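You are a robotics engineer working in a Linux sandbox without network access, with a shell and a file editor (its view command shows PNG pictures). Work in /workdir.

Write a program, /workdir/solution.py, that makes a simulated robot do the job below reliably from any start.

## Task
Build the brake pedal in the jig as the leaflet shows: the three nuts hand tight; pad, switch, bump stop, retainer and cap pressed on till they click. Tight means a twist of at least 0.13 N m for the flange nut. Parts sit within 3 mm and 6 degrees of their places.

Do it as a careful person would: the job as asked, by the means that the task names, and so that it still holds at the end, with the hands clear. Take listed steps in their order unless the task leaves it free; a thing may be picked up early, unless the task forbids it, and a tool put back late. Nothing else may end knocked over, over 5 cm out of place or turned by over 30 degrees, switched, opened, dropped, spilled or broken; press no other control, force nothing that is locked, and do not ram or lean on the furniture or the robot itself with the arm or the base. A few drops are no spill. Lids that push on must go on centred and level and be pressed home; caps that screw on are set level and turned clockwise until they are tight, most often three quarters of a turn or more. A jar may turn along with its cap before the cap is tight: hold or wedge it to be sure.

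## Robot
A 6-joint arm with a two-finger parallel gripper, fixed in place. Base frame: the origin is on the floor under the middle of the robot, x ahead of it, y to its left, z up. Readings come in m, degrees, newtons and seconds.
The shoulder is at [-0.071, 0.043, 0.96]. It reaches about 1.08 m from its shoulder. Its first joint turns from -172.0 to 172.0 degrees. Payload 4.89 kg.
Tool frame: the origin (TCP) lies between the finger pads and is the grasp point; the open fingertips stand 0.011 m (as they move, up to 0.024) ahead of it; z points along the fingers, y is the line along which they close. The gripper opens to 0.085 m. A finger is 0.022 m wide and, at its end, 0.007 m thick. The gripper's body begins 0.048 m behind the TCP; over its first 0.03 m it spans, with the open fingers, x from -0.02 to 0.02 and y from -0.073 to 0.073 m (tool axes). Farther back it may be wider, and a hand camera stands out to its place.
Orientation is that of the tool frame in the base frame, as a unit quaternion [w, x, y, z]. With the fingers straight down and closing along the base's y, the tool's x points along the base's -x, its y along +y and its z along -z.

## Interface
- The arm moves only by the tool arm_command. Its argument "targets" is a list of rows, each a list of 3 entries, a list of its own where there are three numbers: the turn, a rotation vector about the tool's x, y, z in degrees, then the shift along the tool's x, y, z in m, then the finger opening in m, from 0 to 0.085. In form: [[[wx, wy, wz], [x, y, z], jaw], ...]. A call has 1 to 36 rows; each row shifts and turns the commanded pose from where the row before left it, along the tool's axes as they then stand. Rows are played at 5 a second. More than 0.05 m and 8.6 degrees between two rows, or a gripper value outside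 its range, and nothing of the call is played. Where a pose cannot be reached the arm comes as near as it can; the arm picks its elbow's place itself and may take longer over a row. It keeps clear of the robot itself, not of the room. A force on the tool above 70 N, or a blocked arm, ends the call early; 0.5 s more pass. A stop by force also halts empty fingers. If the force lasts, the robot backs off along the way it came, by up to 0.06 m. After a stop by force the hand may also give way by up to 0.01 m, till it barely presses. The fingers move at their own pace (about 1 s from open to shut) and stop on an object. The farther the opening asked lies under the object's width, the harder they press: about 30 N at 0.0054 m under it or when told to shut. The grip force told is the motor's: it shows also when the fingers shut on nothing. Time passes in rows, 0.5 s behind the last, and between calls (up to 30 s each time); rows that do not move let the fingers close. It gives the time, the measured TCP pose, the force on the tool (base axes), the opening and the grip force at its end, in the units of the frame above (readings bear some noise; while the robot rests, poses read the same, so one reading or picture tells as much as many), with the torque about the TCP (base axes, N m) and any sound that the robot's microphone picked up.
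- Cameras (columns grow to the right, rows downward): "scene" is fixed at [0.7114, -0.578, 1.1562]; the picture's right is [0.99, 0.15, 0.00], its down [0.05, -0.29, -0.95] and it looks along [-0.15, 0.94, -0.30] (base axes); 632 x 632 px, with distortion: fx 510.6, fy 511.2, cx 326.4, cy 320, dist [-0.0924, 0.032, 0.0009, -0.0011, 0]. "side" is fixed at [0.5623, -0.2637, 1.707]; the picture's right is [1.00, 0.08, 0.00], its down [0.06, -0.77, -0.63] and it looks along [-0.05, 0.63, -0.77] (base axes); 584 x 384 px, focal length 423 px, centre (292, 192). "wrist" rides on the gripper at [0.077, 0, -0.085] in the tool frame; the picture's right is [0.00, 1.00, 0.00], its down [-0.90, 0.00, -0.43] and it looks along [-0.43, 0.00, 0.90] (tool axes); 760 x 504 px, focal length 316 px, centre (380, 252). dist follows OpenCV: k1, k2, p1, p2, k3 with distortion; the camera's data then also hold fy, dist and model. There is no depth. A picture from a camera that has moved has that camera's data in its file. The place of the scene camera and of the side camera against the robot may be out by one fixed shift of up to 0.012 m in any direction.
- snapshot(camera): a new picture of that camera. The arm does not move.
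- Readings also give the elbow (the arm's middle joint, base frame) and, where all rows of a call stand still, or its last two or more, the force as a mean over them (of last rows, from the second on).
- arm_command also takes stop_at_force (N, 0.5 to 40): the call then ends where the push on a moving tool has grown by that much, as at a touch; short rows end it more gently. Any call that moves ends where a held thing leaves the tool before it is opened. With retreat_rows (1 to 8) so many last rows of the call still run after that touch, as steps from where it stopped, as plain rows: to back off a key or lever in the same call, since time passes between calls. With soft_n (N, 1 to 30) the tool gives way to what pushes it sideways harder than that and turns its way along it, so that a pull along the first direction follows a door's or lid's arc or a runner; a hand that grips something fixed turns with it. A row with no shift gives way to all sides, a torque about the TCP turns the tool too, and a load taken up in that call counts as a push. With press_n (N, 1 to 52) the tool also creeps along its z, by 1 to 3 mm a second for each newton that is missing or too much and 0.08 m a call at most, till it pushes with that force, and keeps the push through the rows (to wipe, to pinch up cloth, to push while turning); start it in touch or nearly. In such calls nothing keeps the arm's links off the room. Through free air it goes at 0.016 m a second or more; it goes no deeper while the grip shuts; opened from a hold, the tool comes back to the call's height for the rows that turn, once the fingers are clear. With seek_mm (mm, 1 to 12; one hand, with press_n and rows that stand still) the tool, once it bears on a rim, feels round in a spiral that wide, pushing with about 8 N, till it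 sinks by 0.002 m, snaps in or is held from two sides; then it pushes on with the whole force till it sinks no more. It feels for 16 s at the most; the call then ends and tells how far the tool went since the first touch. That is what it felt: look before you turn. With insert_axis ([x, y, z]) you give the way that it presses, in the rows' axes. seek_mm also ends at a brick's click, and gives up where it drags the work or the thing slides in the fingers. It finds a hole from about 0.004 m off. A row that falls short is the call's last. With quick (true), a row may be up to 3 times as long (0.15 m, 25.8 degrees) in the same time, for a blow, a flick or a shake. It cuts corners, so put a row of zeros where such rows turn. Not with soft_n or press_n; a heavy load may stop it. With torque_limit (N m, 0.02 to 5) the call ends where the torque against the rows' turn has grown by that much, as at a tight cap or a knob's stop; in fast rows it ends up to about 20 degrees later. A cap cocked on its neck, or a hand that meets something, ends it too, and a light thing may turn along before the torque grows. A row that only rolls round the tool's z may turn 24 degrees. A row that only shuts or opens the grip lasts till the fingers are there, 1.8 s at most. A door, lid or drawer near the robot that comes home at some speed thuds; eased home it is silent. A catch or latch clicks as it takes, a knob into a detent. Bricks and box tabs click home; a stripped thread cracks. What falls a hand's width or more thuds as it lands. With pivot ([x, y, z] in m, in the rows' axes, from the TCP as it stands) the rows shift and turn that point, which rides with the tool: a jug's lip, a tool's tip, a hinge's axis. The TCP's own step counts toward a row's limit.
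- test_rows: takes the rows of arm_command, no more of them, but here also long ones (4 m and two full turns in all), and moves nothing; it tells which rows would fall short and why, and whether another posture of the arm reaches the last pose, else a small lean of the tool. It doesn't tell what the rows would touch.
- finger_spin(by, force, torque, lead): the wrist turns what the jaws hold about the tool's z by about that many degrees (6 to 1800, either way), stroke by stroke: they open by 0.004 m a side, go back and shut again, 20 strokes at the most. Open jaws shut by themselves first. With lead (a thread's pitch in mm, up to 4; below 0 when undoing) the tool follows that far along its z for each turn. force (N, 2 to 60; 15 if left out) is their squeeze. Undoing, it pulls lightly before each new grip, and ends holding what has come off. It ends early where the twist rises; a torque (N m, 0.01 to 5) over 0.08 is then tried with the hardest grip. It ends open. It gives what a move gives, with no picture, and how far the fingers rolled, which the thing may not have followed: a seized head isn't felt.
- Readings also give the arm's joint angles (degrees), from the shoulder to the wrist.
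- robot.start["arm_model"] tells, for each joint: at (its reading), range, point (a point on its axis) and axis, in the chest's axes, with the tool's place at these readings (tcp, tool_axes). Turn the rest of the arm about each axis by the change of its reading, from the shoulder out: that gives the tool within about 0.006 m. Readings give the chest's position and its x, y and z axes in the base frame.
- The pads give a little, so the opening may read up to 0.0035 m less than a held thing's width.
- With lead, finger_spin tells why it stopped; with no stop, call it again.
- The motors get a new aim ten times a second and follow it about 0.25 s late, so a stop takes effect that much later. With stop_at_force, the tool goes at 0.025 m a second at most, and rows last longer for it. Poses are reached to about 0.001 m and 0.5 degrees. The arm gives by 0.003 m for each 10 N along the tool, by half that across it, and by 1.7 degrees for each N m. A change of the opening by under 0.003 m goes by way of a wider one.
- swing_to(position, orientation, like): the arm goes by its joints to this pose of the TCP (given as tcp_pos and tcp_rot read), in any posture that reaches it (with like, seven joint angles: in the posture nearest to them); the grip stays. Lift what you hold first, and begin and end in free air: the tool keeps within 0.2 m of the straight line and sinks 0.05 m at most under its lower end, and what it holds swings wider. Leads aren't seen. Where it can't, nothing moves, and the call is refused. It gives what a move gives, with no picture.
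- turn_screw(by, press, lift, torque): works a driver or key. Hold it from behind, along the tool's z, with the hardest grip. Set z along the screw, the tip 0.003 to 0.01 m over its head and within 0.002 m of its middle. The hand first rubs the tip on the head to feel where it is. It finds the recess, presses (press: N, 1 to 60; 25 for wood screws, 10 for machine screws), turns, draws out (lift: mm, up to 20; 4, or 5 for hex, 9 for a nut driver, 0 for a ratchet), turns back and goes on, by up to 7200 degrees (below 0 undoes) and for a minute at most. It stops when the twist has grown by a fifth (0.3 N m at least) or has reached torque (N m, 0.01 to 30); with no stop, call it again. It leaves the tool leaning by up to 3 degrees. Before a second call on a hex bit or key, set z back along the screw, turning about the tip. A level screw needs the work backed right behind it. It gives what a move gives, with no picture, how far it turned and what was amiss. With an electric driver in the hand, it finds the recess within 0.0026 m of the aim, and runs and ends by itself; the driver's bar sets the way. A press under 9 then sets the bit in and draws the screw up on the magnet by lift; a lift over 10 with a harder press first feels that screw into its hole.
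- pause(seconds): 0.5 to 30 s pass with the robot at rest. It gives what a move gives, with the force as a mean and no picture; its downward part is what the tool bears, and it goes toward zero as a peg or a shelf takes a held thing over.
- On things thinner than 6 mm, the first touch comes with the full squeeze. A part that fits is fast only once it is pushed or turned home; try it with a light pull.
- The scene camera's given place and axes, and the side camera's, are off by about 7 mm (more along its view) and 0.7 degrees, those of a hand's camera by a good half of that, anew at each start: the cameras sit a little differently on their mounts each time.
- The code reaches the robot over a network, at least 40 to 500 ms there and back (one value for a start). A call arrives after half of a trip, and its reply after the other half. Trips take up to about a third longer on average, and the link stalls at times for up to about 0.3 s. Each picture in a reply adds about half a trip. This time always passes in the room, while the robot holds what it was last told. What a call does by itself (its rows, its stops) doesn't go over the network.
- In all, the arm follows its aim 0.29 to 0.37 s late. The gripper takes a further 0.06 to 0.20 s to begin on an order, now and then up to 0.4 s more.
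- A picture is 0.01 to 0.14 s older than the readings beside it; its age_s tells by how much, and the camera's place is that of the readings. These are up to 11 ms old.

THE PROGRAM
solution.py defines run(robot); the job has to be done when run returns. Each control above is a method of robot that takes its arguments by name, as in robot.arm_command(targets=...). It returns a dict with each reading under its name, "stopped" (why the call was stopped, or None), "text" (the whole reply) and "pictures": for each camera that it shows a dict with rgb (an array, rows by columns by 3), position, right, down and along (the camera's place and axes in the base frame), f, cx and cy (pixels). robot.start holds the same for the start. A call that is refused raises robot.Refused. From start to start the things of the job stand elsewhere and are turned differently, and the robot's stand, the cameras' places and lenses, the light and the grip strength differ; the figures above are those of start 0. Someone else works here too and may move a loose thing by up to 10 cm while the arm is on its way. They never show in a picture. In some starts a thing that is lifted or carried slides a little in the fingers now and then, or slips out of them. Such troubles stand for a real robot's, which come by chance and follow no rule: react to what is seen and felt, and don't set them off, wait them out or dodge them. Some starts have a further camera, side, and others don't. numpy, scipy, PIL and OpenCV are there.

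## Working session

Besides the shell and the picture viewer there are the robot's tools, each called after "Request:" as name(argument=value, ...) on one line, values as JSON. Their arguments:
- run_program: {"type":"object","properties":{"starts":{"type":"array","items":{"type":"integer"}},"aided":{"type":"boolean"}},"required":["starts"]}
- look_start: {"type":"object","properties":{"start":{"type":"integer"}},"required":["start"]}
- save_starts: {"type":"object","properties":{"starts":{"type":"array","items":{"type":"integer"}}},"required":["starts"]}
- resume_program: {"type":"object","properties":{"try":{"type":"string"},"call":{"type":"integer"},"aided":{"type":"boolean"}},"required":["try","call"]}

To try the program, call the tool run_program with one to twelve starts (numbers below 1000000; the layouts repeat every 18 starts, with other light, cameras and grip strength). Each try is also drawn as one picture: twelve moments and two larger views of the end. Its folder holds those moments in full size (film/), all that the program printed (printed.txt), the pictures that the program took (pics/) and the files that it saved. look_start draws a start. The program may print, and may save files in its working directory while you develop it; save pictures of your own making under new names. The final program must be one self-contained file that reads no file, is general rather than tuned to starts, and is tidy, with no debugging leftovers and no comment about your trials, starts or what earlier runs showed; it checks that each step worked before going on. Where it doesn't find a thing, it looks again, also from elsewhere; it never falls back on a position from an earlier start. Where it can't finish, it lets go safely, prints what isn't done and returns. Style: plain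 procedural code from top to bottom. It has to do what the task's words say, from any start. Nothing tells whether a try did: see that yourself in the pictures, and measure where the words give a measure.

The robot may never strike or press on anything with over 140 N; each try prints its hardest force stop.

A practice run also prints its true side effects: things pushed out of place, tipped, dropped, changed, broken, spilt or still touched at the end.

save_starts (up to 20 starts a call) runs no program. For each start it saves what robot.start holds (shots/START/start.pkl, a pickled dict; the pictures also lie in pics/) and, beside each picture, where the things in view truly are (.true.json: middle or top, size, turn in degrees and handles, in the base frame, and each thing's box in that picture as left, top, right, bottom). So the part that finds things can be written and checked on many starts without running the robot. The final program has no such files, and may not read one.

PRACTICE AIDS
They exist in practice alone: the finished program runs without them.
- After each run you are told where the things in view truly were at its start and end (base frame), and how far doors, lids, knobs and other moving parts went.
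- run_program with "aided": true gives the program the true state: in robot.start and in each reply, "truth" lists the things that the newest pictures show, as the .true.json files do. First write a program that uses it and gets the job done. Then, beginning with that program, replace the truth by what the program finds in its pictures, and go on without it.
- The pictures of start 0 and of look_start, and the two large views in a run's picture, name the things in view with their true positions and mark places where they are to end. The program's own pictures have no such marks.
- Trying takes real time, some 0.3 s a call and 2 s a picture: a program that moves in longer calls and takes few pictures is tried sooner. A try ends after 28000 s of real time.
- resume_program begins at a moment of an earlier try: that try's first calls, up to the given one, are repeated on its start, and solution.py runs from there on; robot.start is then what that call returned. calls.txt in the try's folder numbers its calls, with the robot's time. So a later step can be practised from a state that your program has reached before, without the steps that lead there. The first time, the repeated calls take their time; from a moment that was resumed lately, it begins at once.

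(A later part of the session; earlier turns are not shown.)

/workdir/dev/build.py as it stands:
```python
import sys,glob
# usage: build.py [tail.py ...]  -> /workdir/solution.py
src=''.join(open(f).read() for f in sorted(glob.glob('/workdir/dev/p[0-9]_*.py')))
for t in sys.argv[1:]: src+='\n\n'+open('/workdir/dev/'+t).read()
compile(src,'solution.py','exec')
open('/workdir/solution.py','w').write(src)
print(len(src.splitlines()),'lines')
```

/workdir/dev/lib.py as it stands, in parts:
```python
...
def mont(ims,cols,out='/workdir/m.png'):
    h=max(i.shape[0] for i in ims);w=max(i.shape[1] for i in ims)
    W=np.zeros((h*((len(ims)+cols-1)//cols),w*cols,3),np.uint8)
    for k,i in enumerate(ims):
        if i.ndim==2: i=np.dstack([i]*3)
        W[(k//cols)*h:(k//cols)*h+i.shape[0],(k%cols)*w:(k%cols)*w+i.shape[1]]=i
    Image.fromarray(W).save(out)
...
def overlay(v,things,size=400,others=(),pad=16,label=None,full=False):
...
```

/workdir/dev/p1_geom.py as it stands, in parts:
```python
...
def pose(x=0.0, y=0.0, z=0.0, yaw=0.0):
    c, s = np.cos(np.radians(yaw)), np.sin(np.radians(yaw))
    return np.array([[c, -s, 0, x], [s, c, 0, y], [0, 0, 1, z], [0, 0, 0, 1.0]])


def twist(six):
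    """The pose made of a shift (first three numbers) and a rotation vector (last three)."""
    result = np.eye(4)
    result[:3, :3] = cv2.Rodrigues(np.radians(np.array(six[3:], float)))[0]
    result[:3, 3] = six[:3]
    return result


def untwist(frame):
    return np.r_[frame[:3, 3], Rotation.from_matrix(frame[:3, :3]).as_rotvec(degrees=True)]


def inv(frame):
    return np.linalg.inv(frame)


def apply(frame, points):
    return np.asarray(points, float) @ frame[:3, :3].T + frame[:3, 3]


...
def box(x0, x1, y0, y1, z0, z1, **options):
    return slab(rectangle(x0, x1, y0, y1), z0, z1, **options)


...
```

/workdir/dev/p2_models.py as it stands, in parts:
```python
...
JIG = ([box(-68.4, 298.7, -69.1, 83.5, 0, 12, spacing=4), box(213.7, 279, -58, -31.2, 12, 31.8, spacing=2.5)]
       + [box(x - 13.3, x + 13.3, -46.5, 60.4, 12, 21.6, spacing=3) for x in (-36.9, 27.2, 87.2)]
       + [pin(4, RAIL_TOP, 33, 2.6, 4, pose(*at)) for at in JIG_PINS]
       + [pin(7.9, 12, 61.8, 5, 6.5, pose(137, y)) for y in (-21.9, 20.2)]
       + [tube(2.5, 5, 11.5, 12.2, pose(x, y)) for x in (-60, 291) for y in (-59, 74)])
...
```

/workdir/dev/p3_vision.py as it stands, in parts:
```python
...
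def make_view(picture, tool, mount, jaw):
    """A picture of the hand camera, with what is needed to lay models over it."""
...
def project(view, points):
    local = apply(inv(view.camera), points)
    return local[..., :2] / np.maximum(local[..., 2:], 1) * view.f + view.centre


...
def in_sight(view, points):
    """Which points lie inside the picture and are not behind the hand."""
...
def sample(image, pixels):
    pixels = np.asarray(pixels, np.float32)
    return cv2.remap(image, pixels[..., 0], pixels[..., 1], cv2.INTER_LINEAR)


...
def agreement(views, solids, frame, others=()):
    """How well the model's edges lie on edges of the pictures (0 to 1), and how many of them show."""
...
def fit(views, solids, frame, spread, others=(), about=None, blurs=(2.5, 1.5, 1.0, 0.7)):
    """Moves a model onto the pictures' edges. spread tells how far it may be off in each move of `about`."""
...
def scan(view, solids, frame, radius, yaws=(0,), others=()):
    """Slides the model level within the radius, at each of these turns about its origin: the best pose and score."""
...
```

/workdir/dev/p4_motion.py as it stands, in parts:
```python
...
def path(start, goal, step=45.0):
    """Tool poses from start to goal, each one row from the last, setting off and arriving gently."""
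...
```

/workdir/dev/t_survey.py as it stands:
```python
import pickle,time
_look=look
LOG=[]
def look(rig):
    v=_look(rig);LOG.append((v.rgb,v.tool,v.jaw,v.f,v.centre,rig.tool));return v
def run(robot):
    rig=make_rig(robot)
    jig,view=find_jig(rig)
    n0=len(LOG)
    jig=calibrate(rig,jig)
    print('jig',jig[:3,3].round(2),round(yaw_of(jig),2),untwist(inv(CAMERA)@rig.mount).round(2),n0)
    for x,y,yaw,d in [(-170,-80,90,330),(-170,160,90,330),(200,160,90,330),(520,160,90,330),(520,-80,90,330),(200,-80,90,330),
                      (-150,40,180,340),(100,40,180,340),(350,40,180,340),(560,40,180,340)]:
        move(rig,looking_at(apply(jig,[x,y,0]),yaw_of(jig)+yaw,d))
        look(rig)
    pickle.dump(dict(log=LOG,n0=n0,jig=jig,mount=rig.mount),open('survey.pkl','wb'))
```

Request:
run_program(starts=[2,5], aided=true)

```text
start 2: the program ran to its end; ended at 77 s after 35 calls; force stops 0; side effects: none; picture: runs/008_start2/film.png
truly, at the start (base frame, m): 
truly, at the end (base frame, m): 
jig [424.31 587.23 740.75] -45.23 [ 1.78 -0.42 -1.34 -0.23 -0.3   0.15] 2

start 5: the program ran to its end; ended at 72 s after 35 calls; force stops 0; side effects: none; picture: runs/008_start5/film.png
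truly, at the start (base frame, m): 
truly, at the end (base frame, m): 
jig [530.41 552.28 740.5 ] -45.15 [ 1.13 -2.33 -0.42  0.22 -0.11 -0.11] 2
```

```bash
cd /workdir; cat >> dev/lib.py <<'E'
def ldsurvey(d):
    S=pickle.load(open(d+'/survey.pkl','rb'))
    V=[make_view(dict(rgb=l[0],f=l[3],cx=l[4][0],cy=l[4][1]),l[1],S['mount'],l[2]) for l in S['log']]
    return V,S
E
python - <<'E'
import sys; sys.path.insert(0,'dev')
from lib import *
V,S=ldsurvey('runs/008_start2')
for v,l in zip(V,S['log']): print(untwist(inv(v.tool)@l[5]).round(2), np.round(agreement([v],JIG,S['jig']),2))
mont([cv2.resize(v.rgb[:400],(570,300),interpolation=cv2.INTER_AREA) for v in V[1:]],3)
E
```

```text
[-0.03  0.04 -0.23  0.04  0.01  0.01] [6.700e-01 1.338e+03]
[ 0.04 -0.35 -0.38  0.04  0.11 -0.05] [7.000e-01 1.059e+03]
[-0.11 -0.22 -0.23 -0.   -0.02 -0.06] [7.400e-01 1.166e+03]
[-0.25 -0.01 -0.1  -0.04  0.04  0.05] [  0.73 623.  ]
[ 0.48 -0.01 -0.47  0.01  0.02 -0.01] [7.200e-01 1.155e+03]
[ 0.54  0.12 -0.28 -0.02  0.04 -0.08] [  0.75 716.  ]
[-0.25 -0.08 -0.05  0.08  0.03  0.04] [7.10e-01 9.57e+02]
[ 0.15  0.03 -0.1   0.04 -0.08 -0.02] [6.600e-01 1.153e+03]
[ 0.   -0.33  0.47  0.01 -0.03  0.03] [  0.5 242. ]
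[-0.12 -0.01 -0.26  0.04  0.03 -0.05] [  0.53 442.  ]
[ 0.41 -0.18 -0.04 -0.03 -0.02 -0.01] [ 0.33 81.  ]
[ 0.24 -0.36 -0.31  0.   -0.04  0.07] [4.40e-01 5.19e+02]
[ 0.25 -0.2  -0.34  0.09  0.04  0.  ] [6.700e-01 1.361e+03]
[ 0.29 -0.3  -0.35  0.05  0.11 -0.04] [  0.62 309.  ]
[ 0.44  0.18 -0.47  0.05 -0.05 -0.02] [7.20e-01 8.62e+02]
[ 0.68  0.26 -0.34  0.09 -0.06 -0.09] [5.900e-01 1.028e+03]
[ 0.27 -0.18  0.17  0.1  -0.05 -0.08] [  0.4 351. ]
```

View /workdir/m.png

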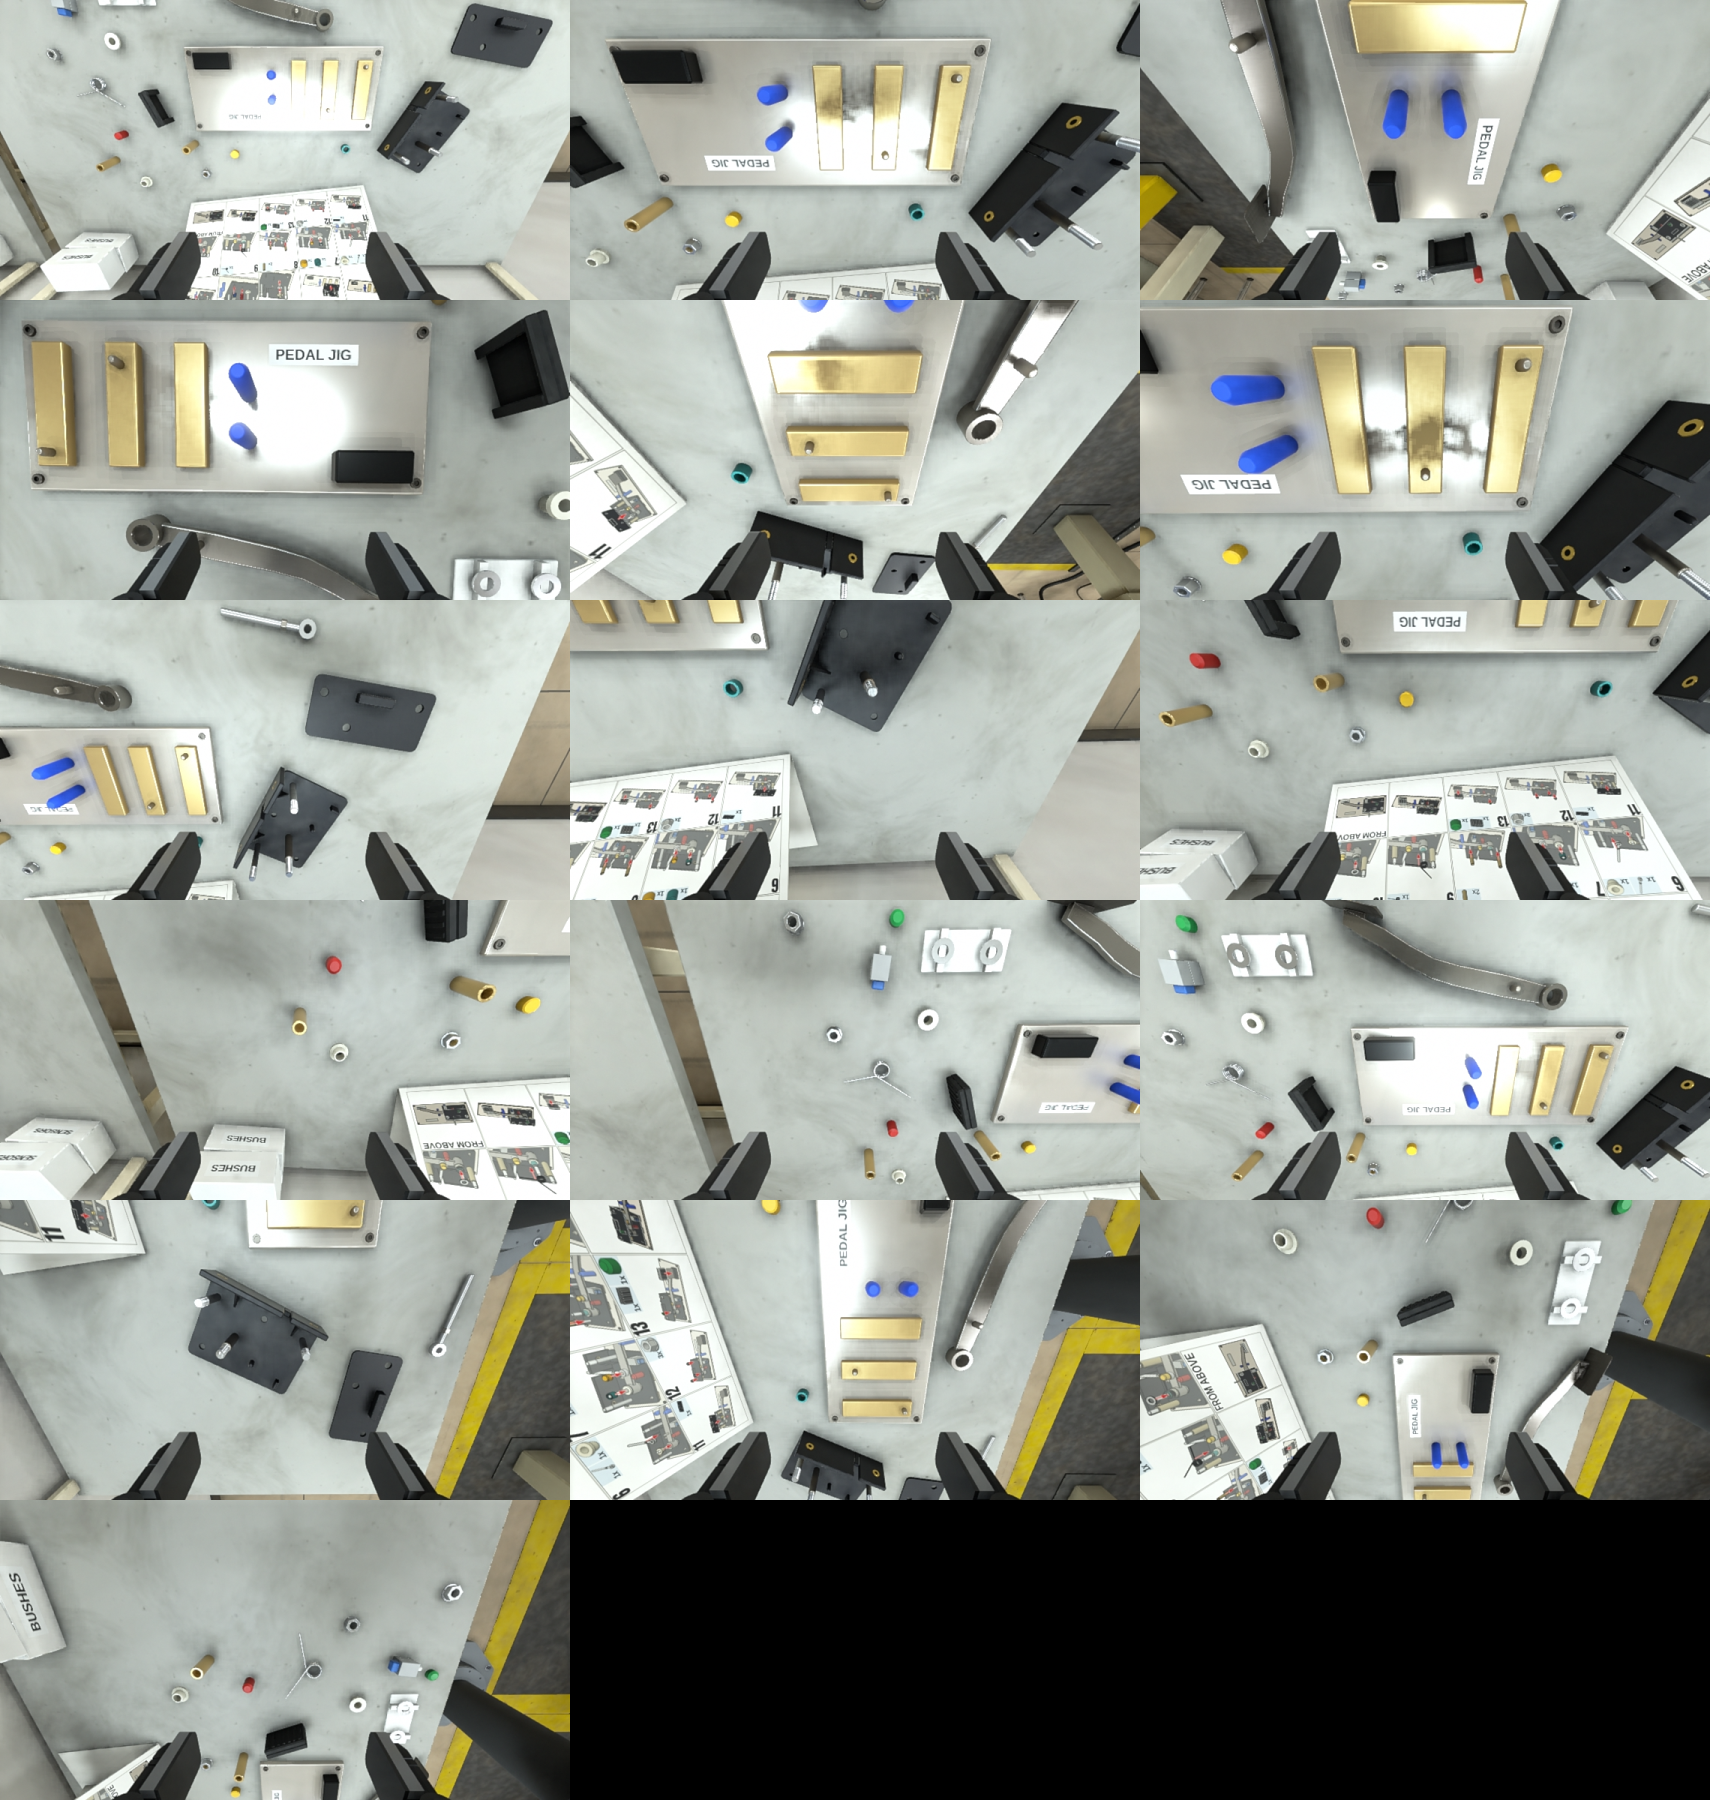

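```bash
cd /workdir/dev; sed -i "s/    print('jig',jig/    print(int(time.time())%10000,'jig',jig/" t_survey.py; python build.py t_survey.py
```

```text
673 lines
```

Request:
run_program(starts=[6,11,13,1,7,10,12,14,17], aided=true)

```text
start 6: the program ran to its end; ended at 81 s after 35 calls; force stops 0; side effects: none; picture: runs/009_start6/film.png
truly, at the start (base frame, m): 
truly, at the end (base frame, m): 
9653 jig [459.55 551.95 741.29] -45.25 [ 0.87  0.64 -1.99  0.21  0.43  0.11] 2

start 11: the program ran to its end; ended at 76 s after 35 calls; force stops 0; side effects: none; picture: runs/009_start11/film.png
truly, at the start (base frame, m): 
truly, at the end (base frame, m): 
9615 jig [388.44 622.25 740.81] -45.02 [ 1.43  1.2  -2.35 -0.54  0.37  0.08] 2

start 13: the program ran to its end; ended at 69 s after 35 calls; force stops 0; side effects: none; picture: runs/009_start13/film.png
truly, at the start (base frame, m): 
truly, at the end (base frame, m): 
9590 jig [389.09 551.79 740.94] -45.25 [ 3.04  4.85  5.26 -0.23 -0.05  0.35] 2

start 1: the program ran to its end; ended at 77 s after 35 calls; force stops 0; side effects: none; picture: runs/009_start1/film.png
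truly, at the start (base frame, m): pedal housing middle [0.389, 0.993, 0.786], turned 132.0 degrees; bare pedal arm middle [0.323, 0.549, 0.763], turned -49.0 degrees; thrust washer middle [0.567, 0.288, 0.753], turned -37.0 degrees; flanged bush middle [0.986, 0.456, 0.748], turned -44.0 degrees; spacer tube middle [0.448, 0.421, 0.768], turned -116.0 degrees; thrust washer middle [0.61, 0.252, 0.753], turned -45.0 degrees; flanged bush middle [0.774, 0.336, 0.748], turned -26.0 degrees; spacer tube middle [0.777, 0.27, 0.768], turned 58.0 degrees; push rod middle [0.169, 0.804, 0.745], turned -165.0 degrees; spring sleeve middle [0.623, 0.7, 0.748], turned 75.0 degrees; return spring middle [0.832, 0.439, 0.747], turned 86.0 degrees; housing cover middle [0.238, 0.91, 0.751], turned -72.0 degrees; ribbed pad middle [0.837, 0.581, 0.765], turned 129.0 degrees; rod retainer middle [0.656, 0.309, 0.746], turned 44.0 degrees; bump stop middle [0.633, 0.351, 0.754], turned -170.0 degrees; stop lamp switch middle [0.736, 0.587, 0.755], turned -129.0 degrees
truly, at the end (base frame, m): pedal housing middle [0.389, 0.993, 0.786], turned 132.0 degrees; bare pedal arm middle [0.323, 0.549, 0.763], turned -49.0 degrees; thrust washer middle [0.567, 0.288, 0.753], turned -37.0 degrees; flanged bush middle [0.986, 0.456, 0.748], turned -44.0 degrees; spacer tube middle [0.448, 0.421, 0.768], turned -116.0 degrees; thrust washer middle [0.61, 0.252, 0.753], turned -45.0 degrees; flanged bush middle [0.774, 0.336, 0.748], turned -26.0 degrees; spacer tube middle [0.777, 0.27, 0.768], turned 58.0 degrees; push rod middle [0.169, 0.804, 0.745], turned -165.0 degrees; spring sleeve middle [0.623, 0.7, 0.748], turned 75.0 degrees; return spring middle [0.832, 0.439, 0.747], turned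 86.0 degrees; housing cover middle [0.238, 0.91, 0.751], turned -72.0 degrees; ribbed pad middle [0.837, 0.581, 0.765], turned 129.0 degrees; rod retainer middle [0.656, 0.309, 0.746], turned 44.0 degrees; bump stop middle [0.633, 0.351, 0.754], turned -170.0 degrees; stop lamp switch middle [0.736, 0.587, 0.755], turned -129.0 degrees
9625 jig [424.02 657.92 740.14] -45.2 [ 0.88 -1.   -3.27  0.06  0.57 -0.34] 2

start 7: the program ran to its end; ended at 68 s after 35 calls; force stops 0; side effects: none; picture: runs/009_start7/film.png
truly, at the start (base frame, m): pedal housing middle [0.362, 0.932, 0.786], turned -50.0 degrees; bare pedal arm middle [0.389, 0.554, 0.763], turned 141.0 degrees; thrust washer middle [0.574, 0.297, 0.753], turned -41.0 degrees; flanged bush middle [0.439, 0.387, 0.748], turned -115.0 degrees; spacer tube middle [0.811, 0.452, 0.768], turned 133.0 degrees; thrust washer middle [0.6, 0.251, 0.752], turned -46.0 degrees; flanged bush middle [0.562, 0.361, 0.748], turned -12.0 degrees; spacer tube middle [0.705, 0.548, 0.768], turned -99.0 degrees; push rod middle [0.167, 0.703, 0.745], turned -146.0 degrees; spring sleeve middle [0.665, 0.412, 0.748], turned 16.0 degrees; return spring middle [0.733, 0.243, 0.747], turned 109.0 degrees; housing cover middle [0.207, 0.792, 0.751], turned -55.0 degrees; ribbed pad middle [0.92, 0.463, 0.765], turned -57.0 degrees; rod retainer middle [0.815, 0.191, 0.746], turned -41.0 degrees; bump stop middle [0.875, 0.265, 0.754], turned -48.0 degrees; stop lamp switch middle [0.671, 0.627, 0.755], turned -109.0 degrees
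truly, at the end (base frame, m): pedal housing middle [0.362, 0.932, 0.786], turned -50.0 degrees; bare pedal arm middle [0.389, 0.554, 0.763], turned 141.0 degrees; thrust washer middle [0.574, 0.297, 0.753], turned -41.0 degrees; flanged bush middle [0.439, 0.387, 0.748], turned -115.0 degrees; spacer tube middle [0.811, 0.452, 0.768], turned 133.0 degrees; thrust washer middle [0.6, 0.251, 0.752], turned -46.0 degrees; flanged bush middle [0.562, 0.361, 0.748], turned -12.0 degrees; spacer tube middle [0.705, 0.548, 0.768], turned -99.0 degrees; push rod middle [0.167, 0.703, 0.745], turned -146.0 degrees; spring sleeve middle [0.665, 0.412, 0.748], turned 16.0 degrees; return spring middle [0.733, 0.243, 0.747], turned 109.0 degrees; housing cover middle [0.207, 0.792, 0.751], turned -55.0 degrees; ribbed pad middle [0.92, 0.463, 0.765], turned -57.0 degrees; rod retainer middle [0.815, 0.191, 0.746], turned -41.0 degrees; bump stop middle [0.875, 0.265, 0.754], turned -48.0 degrees; stop lamp switch middle [0.671, 0.627, 0.755], turned -109.0 degrees
9583 jig [424.56 657.87 741.45] -45.54 [-0.49 -0.51 -2.49 -0.02 -0.38  0.35] 2

start 10: the program ran to its end; ended at 71 s after 35 calls; force stops 0; side effects: none; picture: runs/009_start10/film.png
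truly, at the start (base frame, m): pedal housing middle [0.3, 0.716, 0.786], turned 132.0 degrees; bare pedal arm middle [0.328, 0.363, 0.763], turned -45.0 degrees; thrust washer middle [0.499, 0.152, 0.753], turned -45.0 degrees; flanged bush middle [0.544, 0.183, 0.748], turned -41.0 degrees; spacer tube middle [0.578, 0.048, 0.768], turned -2.0 degrees; thrust washer middle [0.533, 0.108, 0.753], turned -36.0 degrees; flanged bush middle [0.595, 0.156, 0.748], turned -39.0 degrees; spacer tube middle [0.667, 0.353, 0.768], turned 27.0 degrees; push rod middle [0.133, 0.511, 0.745], turned -141.0 degrees; spring sleeve middle [0.655, 0.003, 0.748], turned 118.0 degrees; return spring middle [0.645, 0.238, 0.747], turned -39.0 degrees; housing cover middle [0.159, 0.591, 0.751], turned -48.0 degrees; ribbed pad middle [0.885, 0.195, 0.765], turned 134.0 degrees; rod retainer middle [0.441, 0.178, 0.746], turned -163.0 degrees; bump stop middle [0.46, 0.241, 0.754], turned -138.0 degrees; stop lamp switch middle [0.723, 0.135, 0.755], turned 96.0 degrees
truly, at the end (base frame, m): pedal housing middle [0.3, 0.716, 0.786], turned 132.0 degrees; bare pedal arm middle [0.328, 0.363, 0.763], turned -45.0 degrees; thrust washer middle [0.499, 0.152, 0.753], turned -45.0 degrees; flanged bush middle [0.544, 0.183, 0.748], turned -41.0 degrees; spacer tube middle [0.578, 0.048, 0.768], turned -2.0 degrees; thrust washer middle [0.533, 0.108, 0.753], turned -36.0 degrees; flanged bush middle [0.595, 0.156, 0.748], turned -39.0 degrees; spacer tube middle [0.667, 0.353, 0.768], turned 27.0 degrees; push rod middle [0.133, 0.511, 0.745], turned -141.0 degrees; spring sleeve middle [0.655, 0.003, 0.748], turned 118.0 degrees; return spring middle [0.645, 0.238, 0.747], turned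 -39.0 degrees; housing cover middle [0.159, 0.591, 0.751], turned -48.0 degrees; ribbed pad middle [0.885, 0.195, 0.765], turned 134.0 degrees; rod retainer middle [0.441, 0.178, 0.746], turned -163.0 degrees; bump stop middle [0.46, 0.241, 0.754], turned -138.0 degrees; stop lamp switch middle [0.723, 0.135, 0.755], turned 96.0 degrees
9623 jig [353.09 515.88 740.61] -44.93 [-1.72 -1.81  6.15 -0.29 -0.03  0.18] 2

start 12: the program ran to its end; ended at 68 s after 35 calls; force stops 0; side effects: none; picture: runs/009_start12/film.png
truly, at the start (base frame, m): pedal housing middle [0.476, 0.725, 0.786], turned -122.0 degrees; bare pedal arm middle [0.468, 0.359, 0.763], turned -46.0 degrees; thrust washer middle [0.64, 0.144, 0.752], turned -45.0 degrees; flanged bush middle [0.596, 0.232, 0.748], turned -143.0 degrees; spacer tube middle [0.723, 0.48, 0.768], turned -15.0 degrees; thrust washer middle [0.681, 0.111, 0.753], turned -45.0 degrees; flanged bush middle [0.742, 0.195, 0.748], turned -30.0 degrees; spacer tube middle [0.699, 0.224, 0.768], turned 160.0 degrees; push rod middle [0.216, 0.642, 0.745], turned -118.0 degrees; spring sleeve middle [0.763, 0.079, 0.748], turned 106.0 degrees; return spring middle [0.919, 0.105, 0.747], turned -59.0 degrees; housing cover middle [0.287, 0.807, 0.751], turned -44.0 degrees; ribbed pad middle [0.881, 0.002, 0.765], turned 177.0 degrees; rod retainer middle [0.848, 0.36, 0.746], turned -118.0 degrees; bump stop middle [0.851, 0.23, 0.754], turned -124.0 degrees; stop lamp switch middle [0.77, 0.296, 0.755], turned -159.0 degrees
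truly, at the end (base frame, m): pedal housing middle [0.476, 0.725, 0.786], turned -122.0 degrees; bare pedal arm middle [0.468, 0.359, 0.763], turned -46.0 degrees; thrust washer middle [0.64, 0.144, 0.752], turned -45.0 degrees; flanged bush middle [0.596, 0.232, 0.748], turned -143.0 degrees; spacer tube middle [0.723, 0.48, 0.768], turned -15.0 degrees; thrust washer middle [0.681, 0.111, 0.753], turned -45.0 degrees; flanged bush middle [0.742, 0.195, 0.748], turned -30.0 degrees; spacer tube middle [0.699, 0.224, 0.768], turned 160.0 degrees; push rod middle [0.216, 0.642, 0.745], turned -118.0 degrees; spring sleeve middle [0.763, 0.079, 0.748], turned 106.0 degrees; return spring middle [0.919, 0.105, 0.747], turned -59.0 degrees; housing cover middle [0.287, 0.807, 0.751], turned -44.0 degrees; ribbed pad middle [0.881, 0.002, 0.765], turned 177.0 degrees; rod retainer middle [0.848, 0.36, 0.746], turned -118.0 degrees; bump stop middle [0.851, 0.23, 0.754], turned -124.0 degrees; stop lamp switch middle [0.77, 0.296, 0.755], turned -159.0 degrees
9590 jig [494.91 516.56 740.92] -45.16 [-5.27  2.14 -5.07 -0.22  0.05  0.41] 2

start 14: the program ran to its end; ended at 69 s after 35 calls; force stops 0; side effects: none; picture: runs/009_start14/film.png
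truly, at the start (base frame, m): pedal housing middle [0.575, 0.672, 0.786], turned -45.0 degrees; bare pedal arm middle [0.314, 0.488, 0.763], turned -40.0 degrees; thrust washer middle [0.538, 0.266, 0.753], turned -43.0 degrees; flanged bush middle [0.614, 0.165, 0.748], turned 89.0 degrees; spacer tube middle [0.711, 0.511, 0.768], turned -59.0 degrees; thrust washer middle [0.575, 0.217, 0.753], turned -45.0 degrees; flanged bush middle [0.648, 0.261, 0.748], turned -40.0 degrees; spacer tube middle [0.674, 0.549, 0.768], turned 101.0 degrees; push rod middle [0.118, 0.694, 0.745], turned -167.0 degrees; spring sleeve middle [0.715, 0.277, 0.748], turned -120.0 degrees; return spring middle [0.714, 0.081, 0.747], turned -18.0 degrees; housing cover middle [0.255, 0.744, 0.751], turned -29.0 degrees; ribbed pad middle [0.833, 0.555, 0.765], turned 178.0 degrees; rod retainer middle [0.547, 0.318, 0.746], turned -174.0 degrees; bump stop middle [0.887, 0.491, 0.754], turned 67.0 degrees; stop lamp switch middle [0.799, 0.437, 0.755], turned 16.0 degrees
truly, at the end (base frame, m): pedal housing middle [0.575, 0.672, 0.786], turned -45.0 degrees; bare pedal arm middle [0.314, 0.488, 0.763], turned -40.0 degrees; thrust washer middle [0.538, 0.266, 0.753], turned -43.0 degrees; flanged bush middle [0.614, 0.165, 0.748], turned 89.0 degrees; spacer tube middle [0.711, 0.511, 0.768], turned -59.0 degrees; thrust washer middle [0.575, 0.217, 0.753], turned -45.0 degrees; flanged bush middle [0.648, 0.261, 0.748], turned -40.0 degrees; spacer tube middle [0.674, 0.549, 0.768], turned 101.0 degrees; push rod middle [0.118, 0.694, 0.745], turned -167.0 degrees; spring sleeve middle [0.715, 0.277, 0.748], turned -120.0 degrees; return spring middle [0.714, 0.081, 0.747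], turned -18.0 degrees; housing cover middle [0.255, 0.744, 0.751], turned -29.0 degrees; ribbed pad middle [0.833, 0.555, 0.765], turned 178.0 degrees; rod retainer middle [0.547, 0.318, 0.746], turned -174.0 degrees; bump stop middle [0.887, 0.491, 0.754], turned 67.0 degrees; stop lamp switch middle [0.799, 0.437, 0.755], turned 16.0 degrees
9588 jig [388.98 622.37 740.56] -45.11 [ 0.51  1.04 -6.96 -0.26  0.   -0.01] 2

start 17: the program ran to its end; ended at 70 s after 35 calls; force stops 0; side effects: none; picture: runs/009_start17/film.png
truly, at the start (base frame, m): pedal housing middle [0.354, 0.71, 0.786], turned 41.0 degrees; bare pedal arm middle [0.298, 0.344, 0.763], turned -53.0 degrees; thrust washer middle [0.531, 0.125, 0.751], turned -50.0 degrees; flanged bush middle [0.781, 0.183, 0.748], turned 32.0 degrees; spacer tube middle [0.671, 0.038, 0.768], turned -167.0 degrees; thrust washer middle [0.563, 0.091, 0.745], turned -42.0 degrees; flanged bush middle [0.521, 0.184, 0.748], turned -36.0 degrees; spacer tube middle [0.684, 0.149, 0.768], turned -99.0 degrees; push rod middle [0.13, 0.514, 0.745], turned -143.0 degrees; spring sleeve middle [0.637, 0.139, 0.748], turned 96.0 degrees; return spring middle [0.824, 0.354, 0.747], turned -15.0 degrees; housing cover middle [0.188, 0.601, 0.751], turned -52.0 degrees; ribbed pad middle [0.735, -0.096, 0.765], turned 151.0 degrees; rod retainer middle [0.649, 0.255, 0.746], turned -119.0 degrees; bump stop middle [0.649, 0.087, 0.754], turned -10.0 degrees; stop lamp switch middle [0.571, 0.009, 0.755], turned 147.0 degrees
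truly, at the end (base frame, m): pedal housing middle [0.354, 0.71, 0.786], turned 41.0 degrees; bare pedal arm middle [0.298, 0.344, 0.763], turned -53.0 degrees; thrust washer middle [0.531, 0.125, 0.751], turned -50.0 degrees; flanged bush middle [0.781, 0.183, 0.748], turned 32.0 degrees; spacer tube middle [0.671, 0.038, 0.768], turned -167.0 degrees; thrust washer middle [0.563, 0.091, 0.745], turned -42.0 degrees; flanged bush middle [0.521, 0.184, 0.748], turned -36.0 degrees; spacer tube middle [0.684, 0.149, 0.768], turned -99.0 degrees; push rod middle [0.13, 0.514, 0.745], turned -143.0 degrees; spring sleeve middle [0.637, 0.139, 0.748], turned 96.0 degrees; return spring middle [0.824, 0.354, 0.747], turned -15.0 degrees; housing cover middle [0.188, 0.601, 0.751], turned -52.0 degrees; ribbed pad middle [0.735, -0.096, 0.765], turned 151.0 degrees; rod retainer middle [0.649, 0.255, 0.746], turned -119.0 degrees; bump stop middle [0.649, 0.087, 0.754], turned -10.0 degrees; stop lamp switch middle [0.571, 0.009, 0.755], turned 147.0 degrees
9618 jig [388.45 480.83 740.68] -44.9 [ 1.2   3.23 -3.11 -0.2  -0.13  0.2 ] 2
```

```bash
cd /workdir; cat > dev/c1.py <<'E'
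import sys; sys.path.insert(0,'/workdir/dev')
from lib import *
np.set_printoptions(suppress=True,linewidth=150)
for d in sys.argv[1:]:
    V,S=ldsurvey(d)
    D=np.array([untwist(pose(*-v.tool[:3,3])@l[5]@inv(v.tool)@pose(*v.tool[:3,3])) for v,l in zip(V,S['log'])])
    E_=np.array([untwist(inv(v.tool)@l[5]) for v,l in zip(V,S['log'])])
    print(d,'base',D.mean(0).round(2),D.std(0).round(2),'tool',E_.mean(0).round(2),E_.std(0).round(2))
    for v in V[1:9]:
        f=fit([v],JIG,S['jig'],(10,10,10,2,2,2),about=S['jig']@pose(50,0,15),blurs=(1.5,1,0.7,0.7))
        a=S['jig']@pose(50,0,15)
        print('  ',untwist(inv(a)@f@pose(50,0,15)).round(2),np.round(agreement([v],JIG,S['jig'])[0],2),np.round(agreement([v],JIG,f)[0],2))
E
python dev/c1.py runs/009_start7 runs/009_start6 runs/009_start1
```

```text
runs/009_start7 base [ 0.2   0.16  0.11  0.05 -0.02  0.11] [0.2  0.33 0.24 0.04 0.08 0.04] tool [-0.05  0.02 -0.11 -0.01 -0.01 -0.1 ] [0.32 0.32 0.24 0.1  0.06 0.03]
   [-0.46 -0.08 -0.14 -0.17 -0.28 -0.06] 0.72 0.73
   [-0.13  0.02  0.2  -0.16 -0.06 -0.03] 0.72 0.73
   [-0.15  0.21  0.25  0.43 -0.1  -0.01] 0.69 0.73
   [-0.26  0.07 -0.41  0.05 -0.17 -0.03] 0.7 0.73
   [-0.26  0.2  -0.46 -0.27 -0.16  0.15] 0.7 0.73
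   [-0.23 -0.1  -0.07 -0.16 -0.43 -0.04] 0.69 0.7
   [ 0.12 -2.1  -0.89 -0.18 -0.46 -0.07] 0.39 0.68
   [-0.3  -1.01 -2.97  2.87 -1.06  0.21] 0.38 0.69
runs/009_start6 base [ 0.2  -0.06 -0.18 -0.   -0.03  0.08] [0.26 0.24 0.38 0.05 0.05 0.07] tool [ 0.13 -0.06  0.16  0.01 -0.01 -0.08] [0.32 0.22 0.39 0.05 0.06 0.07]
   [-0.86 -0.29 -0.23 -0.02 -0.44 -0.08] 0.72 0.76
   [ 0.18 -0.07  0.35  0.02 -0.   -0.02] 0.71 0.71
   [-0.04  0.25  0.13  0.42 -0.13 -0.06] 0.72 0.74
   [-0.23 -0.   -0.12  0.05 -0.2  -0.04] 0.68 0.7
   [-0.14  0.07 -0.38 -0.07 -0.02  0.09] 0.72 0.72
   [-0.15 -0.01 -0.12  0.23 -0.05  0.03] 0.69 0.7
   [-0.19 -0.99 -0.66  0.22 -0.24  0.03] 0.53 0.67
   [-3.83  0.04  2.27  1.57  4.05  0.14] 0.51 0.7
runs/009_start1 base [ 0.42 -0.11 -0.01  0.04 -0.01  0.03] [0.2  0.29 0.23 0.06 0.05 0.05] tool [ 0.05 -0.19  0.01  0.01 -0.01 -0.03] [0.46 0.26 0.21 0.06 0.06 0.05]
   [-1.2   0.5  -1.07 -0.17 -0.81 -0.13] 0.58 0.59
   [-0.2  -0.    0.23 -0.06 -0.12 -0.03] 0.67 0.68
   [-0.23  0.4   0.6   0.36  0.05 -0.09] 0.61 0.64
   [-0.29  0.11 -0.46 -0.11 -0.17 -0.04] 0.59 0.63
   [-0.6   0.12 -1.02 -0.14 -0.11  0.17] 0.58 0.64
   [-0.25 -0.1   0.15  0.18 -0.64 -0.01] 0.64 0.65
   [ 0.28 -0.07 -1.6   0.32 -0.65 -0.06] 0.51 0.6
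   [-0.62  0.06 -0.16  2.2  -1.42  0.4 ] 0.45 0.62
```

```bash
cd /workdir; cat > dev/c2.py <<'E'
import sys; sys.path.insert(0,'/workdir/dev')
from lib import *
np.set_printoptions(suppress=True,linewidth=150)
ims=[]
LEAF=[box(-210,210,0,297,-3,0,at=twist([0,0,2,60,0,0]),spacing=5)]
for d in sorted(glob.glob('runs/00[89]_*')):
    V,S=ldsurvey(d);jig=S['jig'];v=V[1];t=time.time()
    f,sc=scan(v,LEAF,jig@pose(115,230,0),150,range(-16,17,2))
    f,sc2=scan(v,LEAF,f,20,(-1,0,1))
    vs=[V[1],V[8],V[9],V[10],V[14]]
    f=fit(vs,LEAF,f,(20,20,3,3,0.01,3),about=f,blurs=(4,2.5,1.5,1))
    print(d,round(sc,2),round(sc2,2),untwist(inv(jig)@f).round(1),np.round(agreement(vs,LEAF,f),2),round(time.time()-t,1))
    ims.append(overlay(v,[(LEAF,f)],500,full=True))
mont(ims,4)
E
python dev/c2.py
```

```text
runs/008_start2 0.47 0.7 [135.3 237.7   4.2  -0.1  -0.    6.8] [  0.84 565.  ] 0.2
runs/008_start5 0.48 0.7 [ 94.1 247.2   1.6   0.8   0.   -1.3] [  0.6 606. ] 0.2
runs/009_start1 0.48 0.71 [ 47.3 241.9   2.9   0.5  -0.   -4.3] [  0.84 591.  ] 0.2
runs/009_start10 0.38 0.56 [ 28.2 212.9   5.3   2.   -0.   -0.1] [  0.81 707.  ] 0.3
runs/009_start11 0.5 0.68 [116.2 228.5   3.5   0.2  -0.   -7.6] [  0.9 592. ] 0.2
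runs/009_start12 0.48 0.76 [218.2 231.8   3.9  -0.   -0.    3.9] [  0.91 626.  ] 0.3
runs/009_start13 0.55 0.72 [ 77.8 234.4   3.1   0.3   0.    1.8] [  0.8 586. ] 0.3
runs/009_start14 0.54 0.7 [ 89.2 261.    2.7  -0.2  -0.   -0.9] [  0.6 576. ] 0.3
runs/009_start17 0.56 0.75 [105.4 230.1   4.4   0.3  -0.   -0.2] [  0.85 554.  ] 0.3
runs/009_start6 0.5 0.71 [ 20.5 219.3   3.2   0.    0.   -4.2] [  0.84 589.  ] 0.3
runs/009_start7 0.5 0.71 [102.1 234.4   2.2   0.    0.    4.9] [  0.73 577.  ] 0.3
```

View /workdir/m.png

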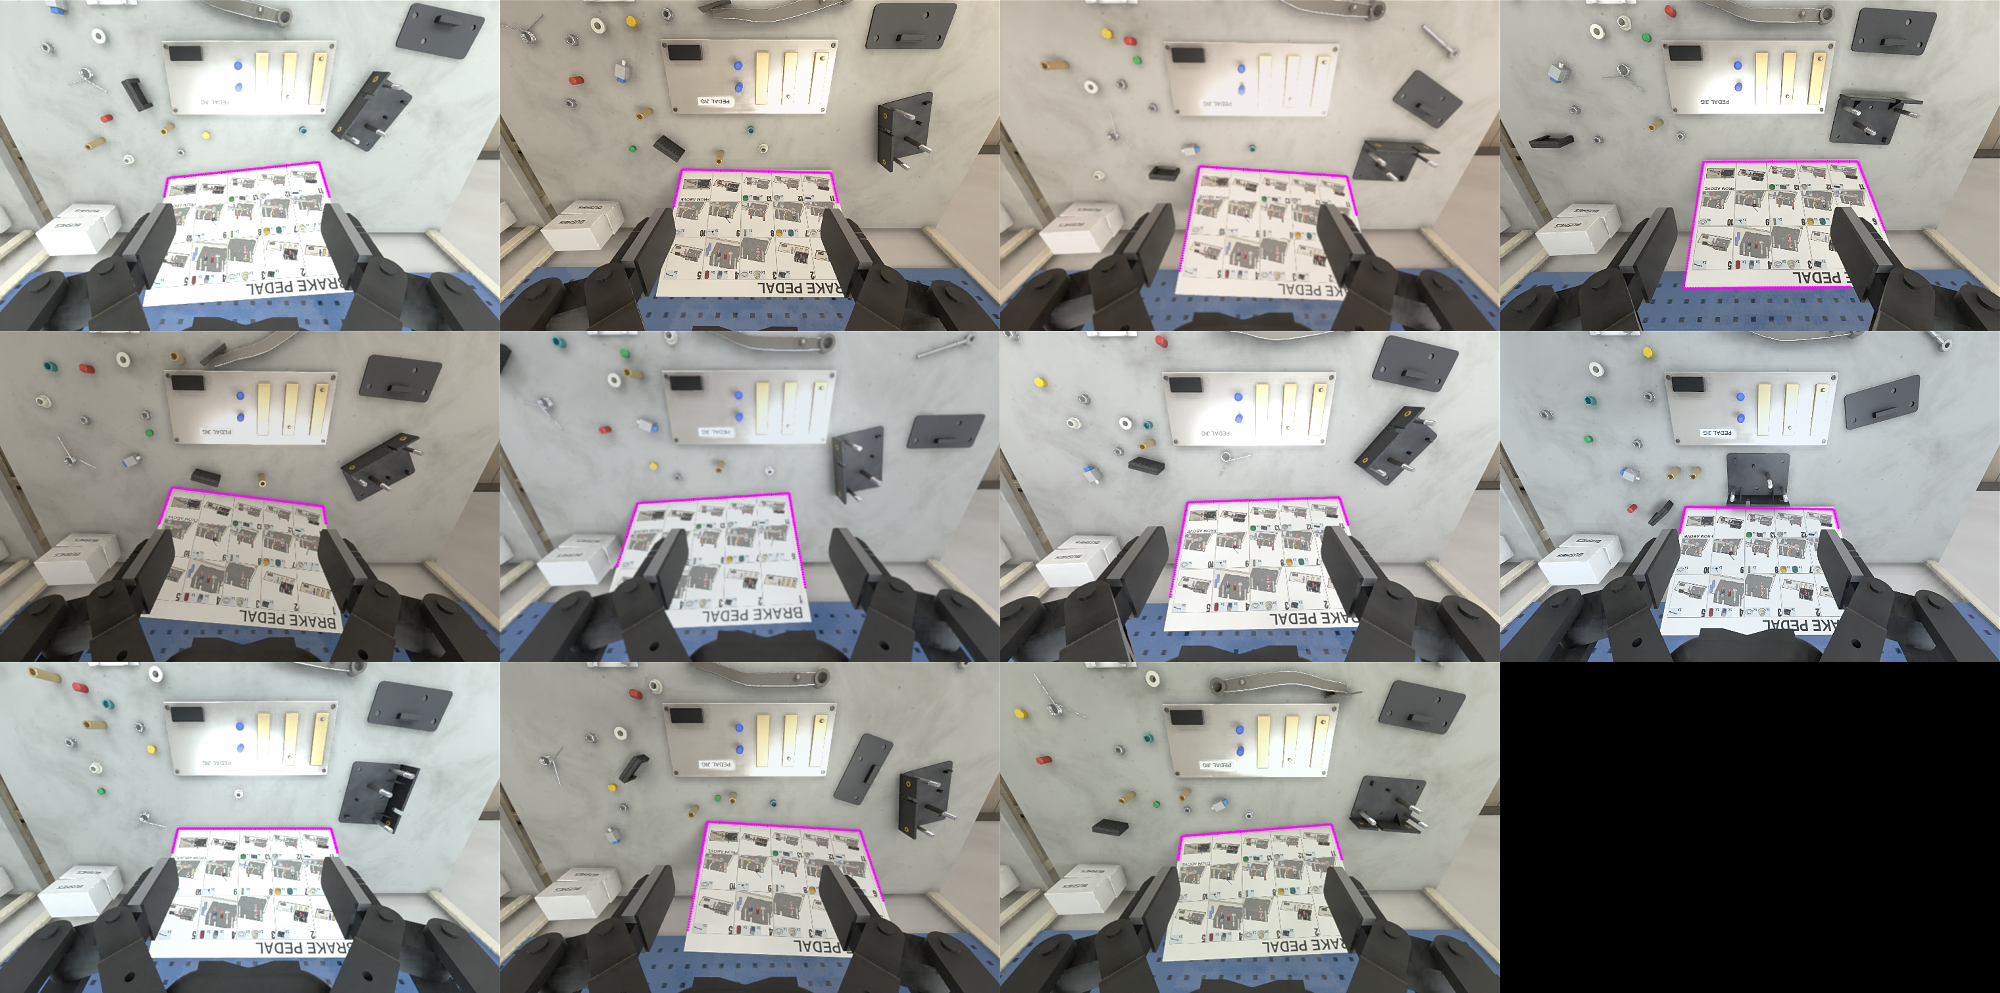

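```bash
cd /workdir; cat > dev/c3.py <<'E'
import sys; sys.path.insert(0,'/workdir/dev')
from lib import *
def ortho(v,frame,x0,x1,y0,y1,z,res):
    X,Y=np.meshgrid(np.arange(x0,x1,res),np.arange(y1,y0,-res))
    P=apply(frame,np.dstack([X,Y,np.full_like(X,z)]))
    im=sample(v.rgb,project(v,P));im[~in_sight(v,P)]=0
    return im
if __name__=='__main__':
  ims=[]
  for d in ['runs/008_start2','runs/009_start10']:
    V,S=ldsurvey(d);jig=S['jig']
    for z in (0,120):
        im=ortho(V[10],jig,300,800,100,550,z,1.0)
        for k in range(0,500,50): cv2.line(im,(k,0),(k,450),(255,0,0),1);cv2.line(im,(0,k),(500,k),(255,0,0),1)
        ims.append(im)
  mont(ims,4)
E
python dev/c3.py
```

```text
(no output)
```

View /workdir/m.png

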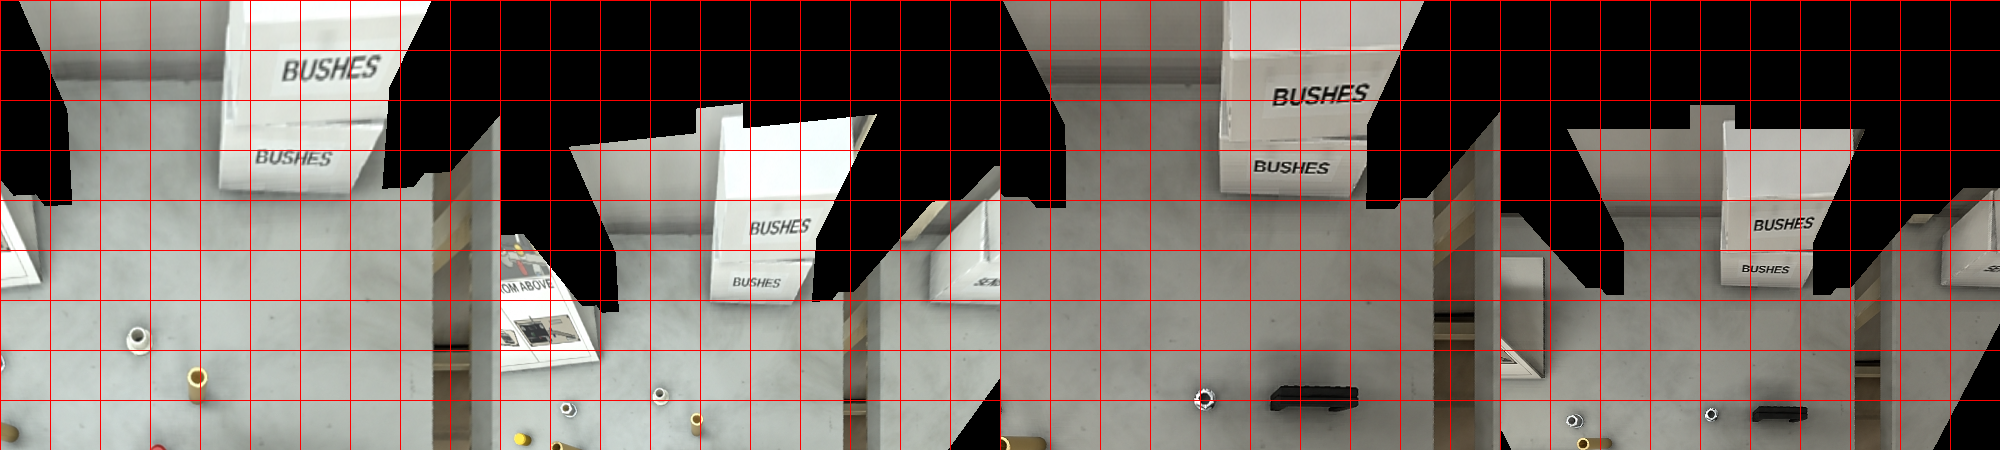

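```bash
cd /workdir; cat > dev/c4.py <<'E'
import sys; sys.path.insert(0,'/workdir/dev')
from lib import *
ims=[]
for d,k in [('runs/009_start1',11),('runs/009_start12',11),('runs/009_start17',11),('runs/009_start11',16),('runs/009_start1',7),('runs/009_start7',12)]:
    V,S=ldsurvey(d);v=V[k]
    print(v.grain,np.percentile(v.strength,[35,50,70]))
    m=v.strength>3*v.grain
    im=v.rgb.copy();im2=np.dstack([np.clip(v.strength/v.grain*40,0,255).astype(np.uint8)]*3);im2[m,0]=255;im2[m,1:]=100
    ims+= [im[:330],im2[:330]]
mont(ims,2)
E
python dev/c4.py
```

```text
1.0 [0.35687072 0.50837651 0.91426073]
1.0 [0.39436319 0.56125319 1.0788354 ]
1.0 [0.42074495 0.59668925 1.05253356]
1.0 [0.44785223 0.64244536 1.16352572]
1.0 [0.38665868 0.54525921 1.07486104]
1.0 [0.43814033 0.65474793 1.3840682 ]
```

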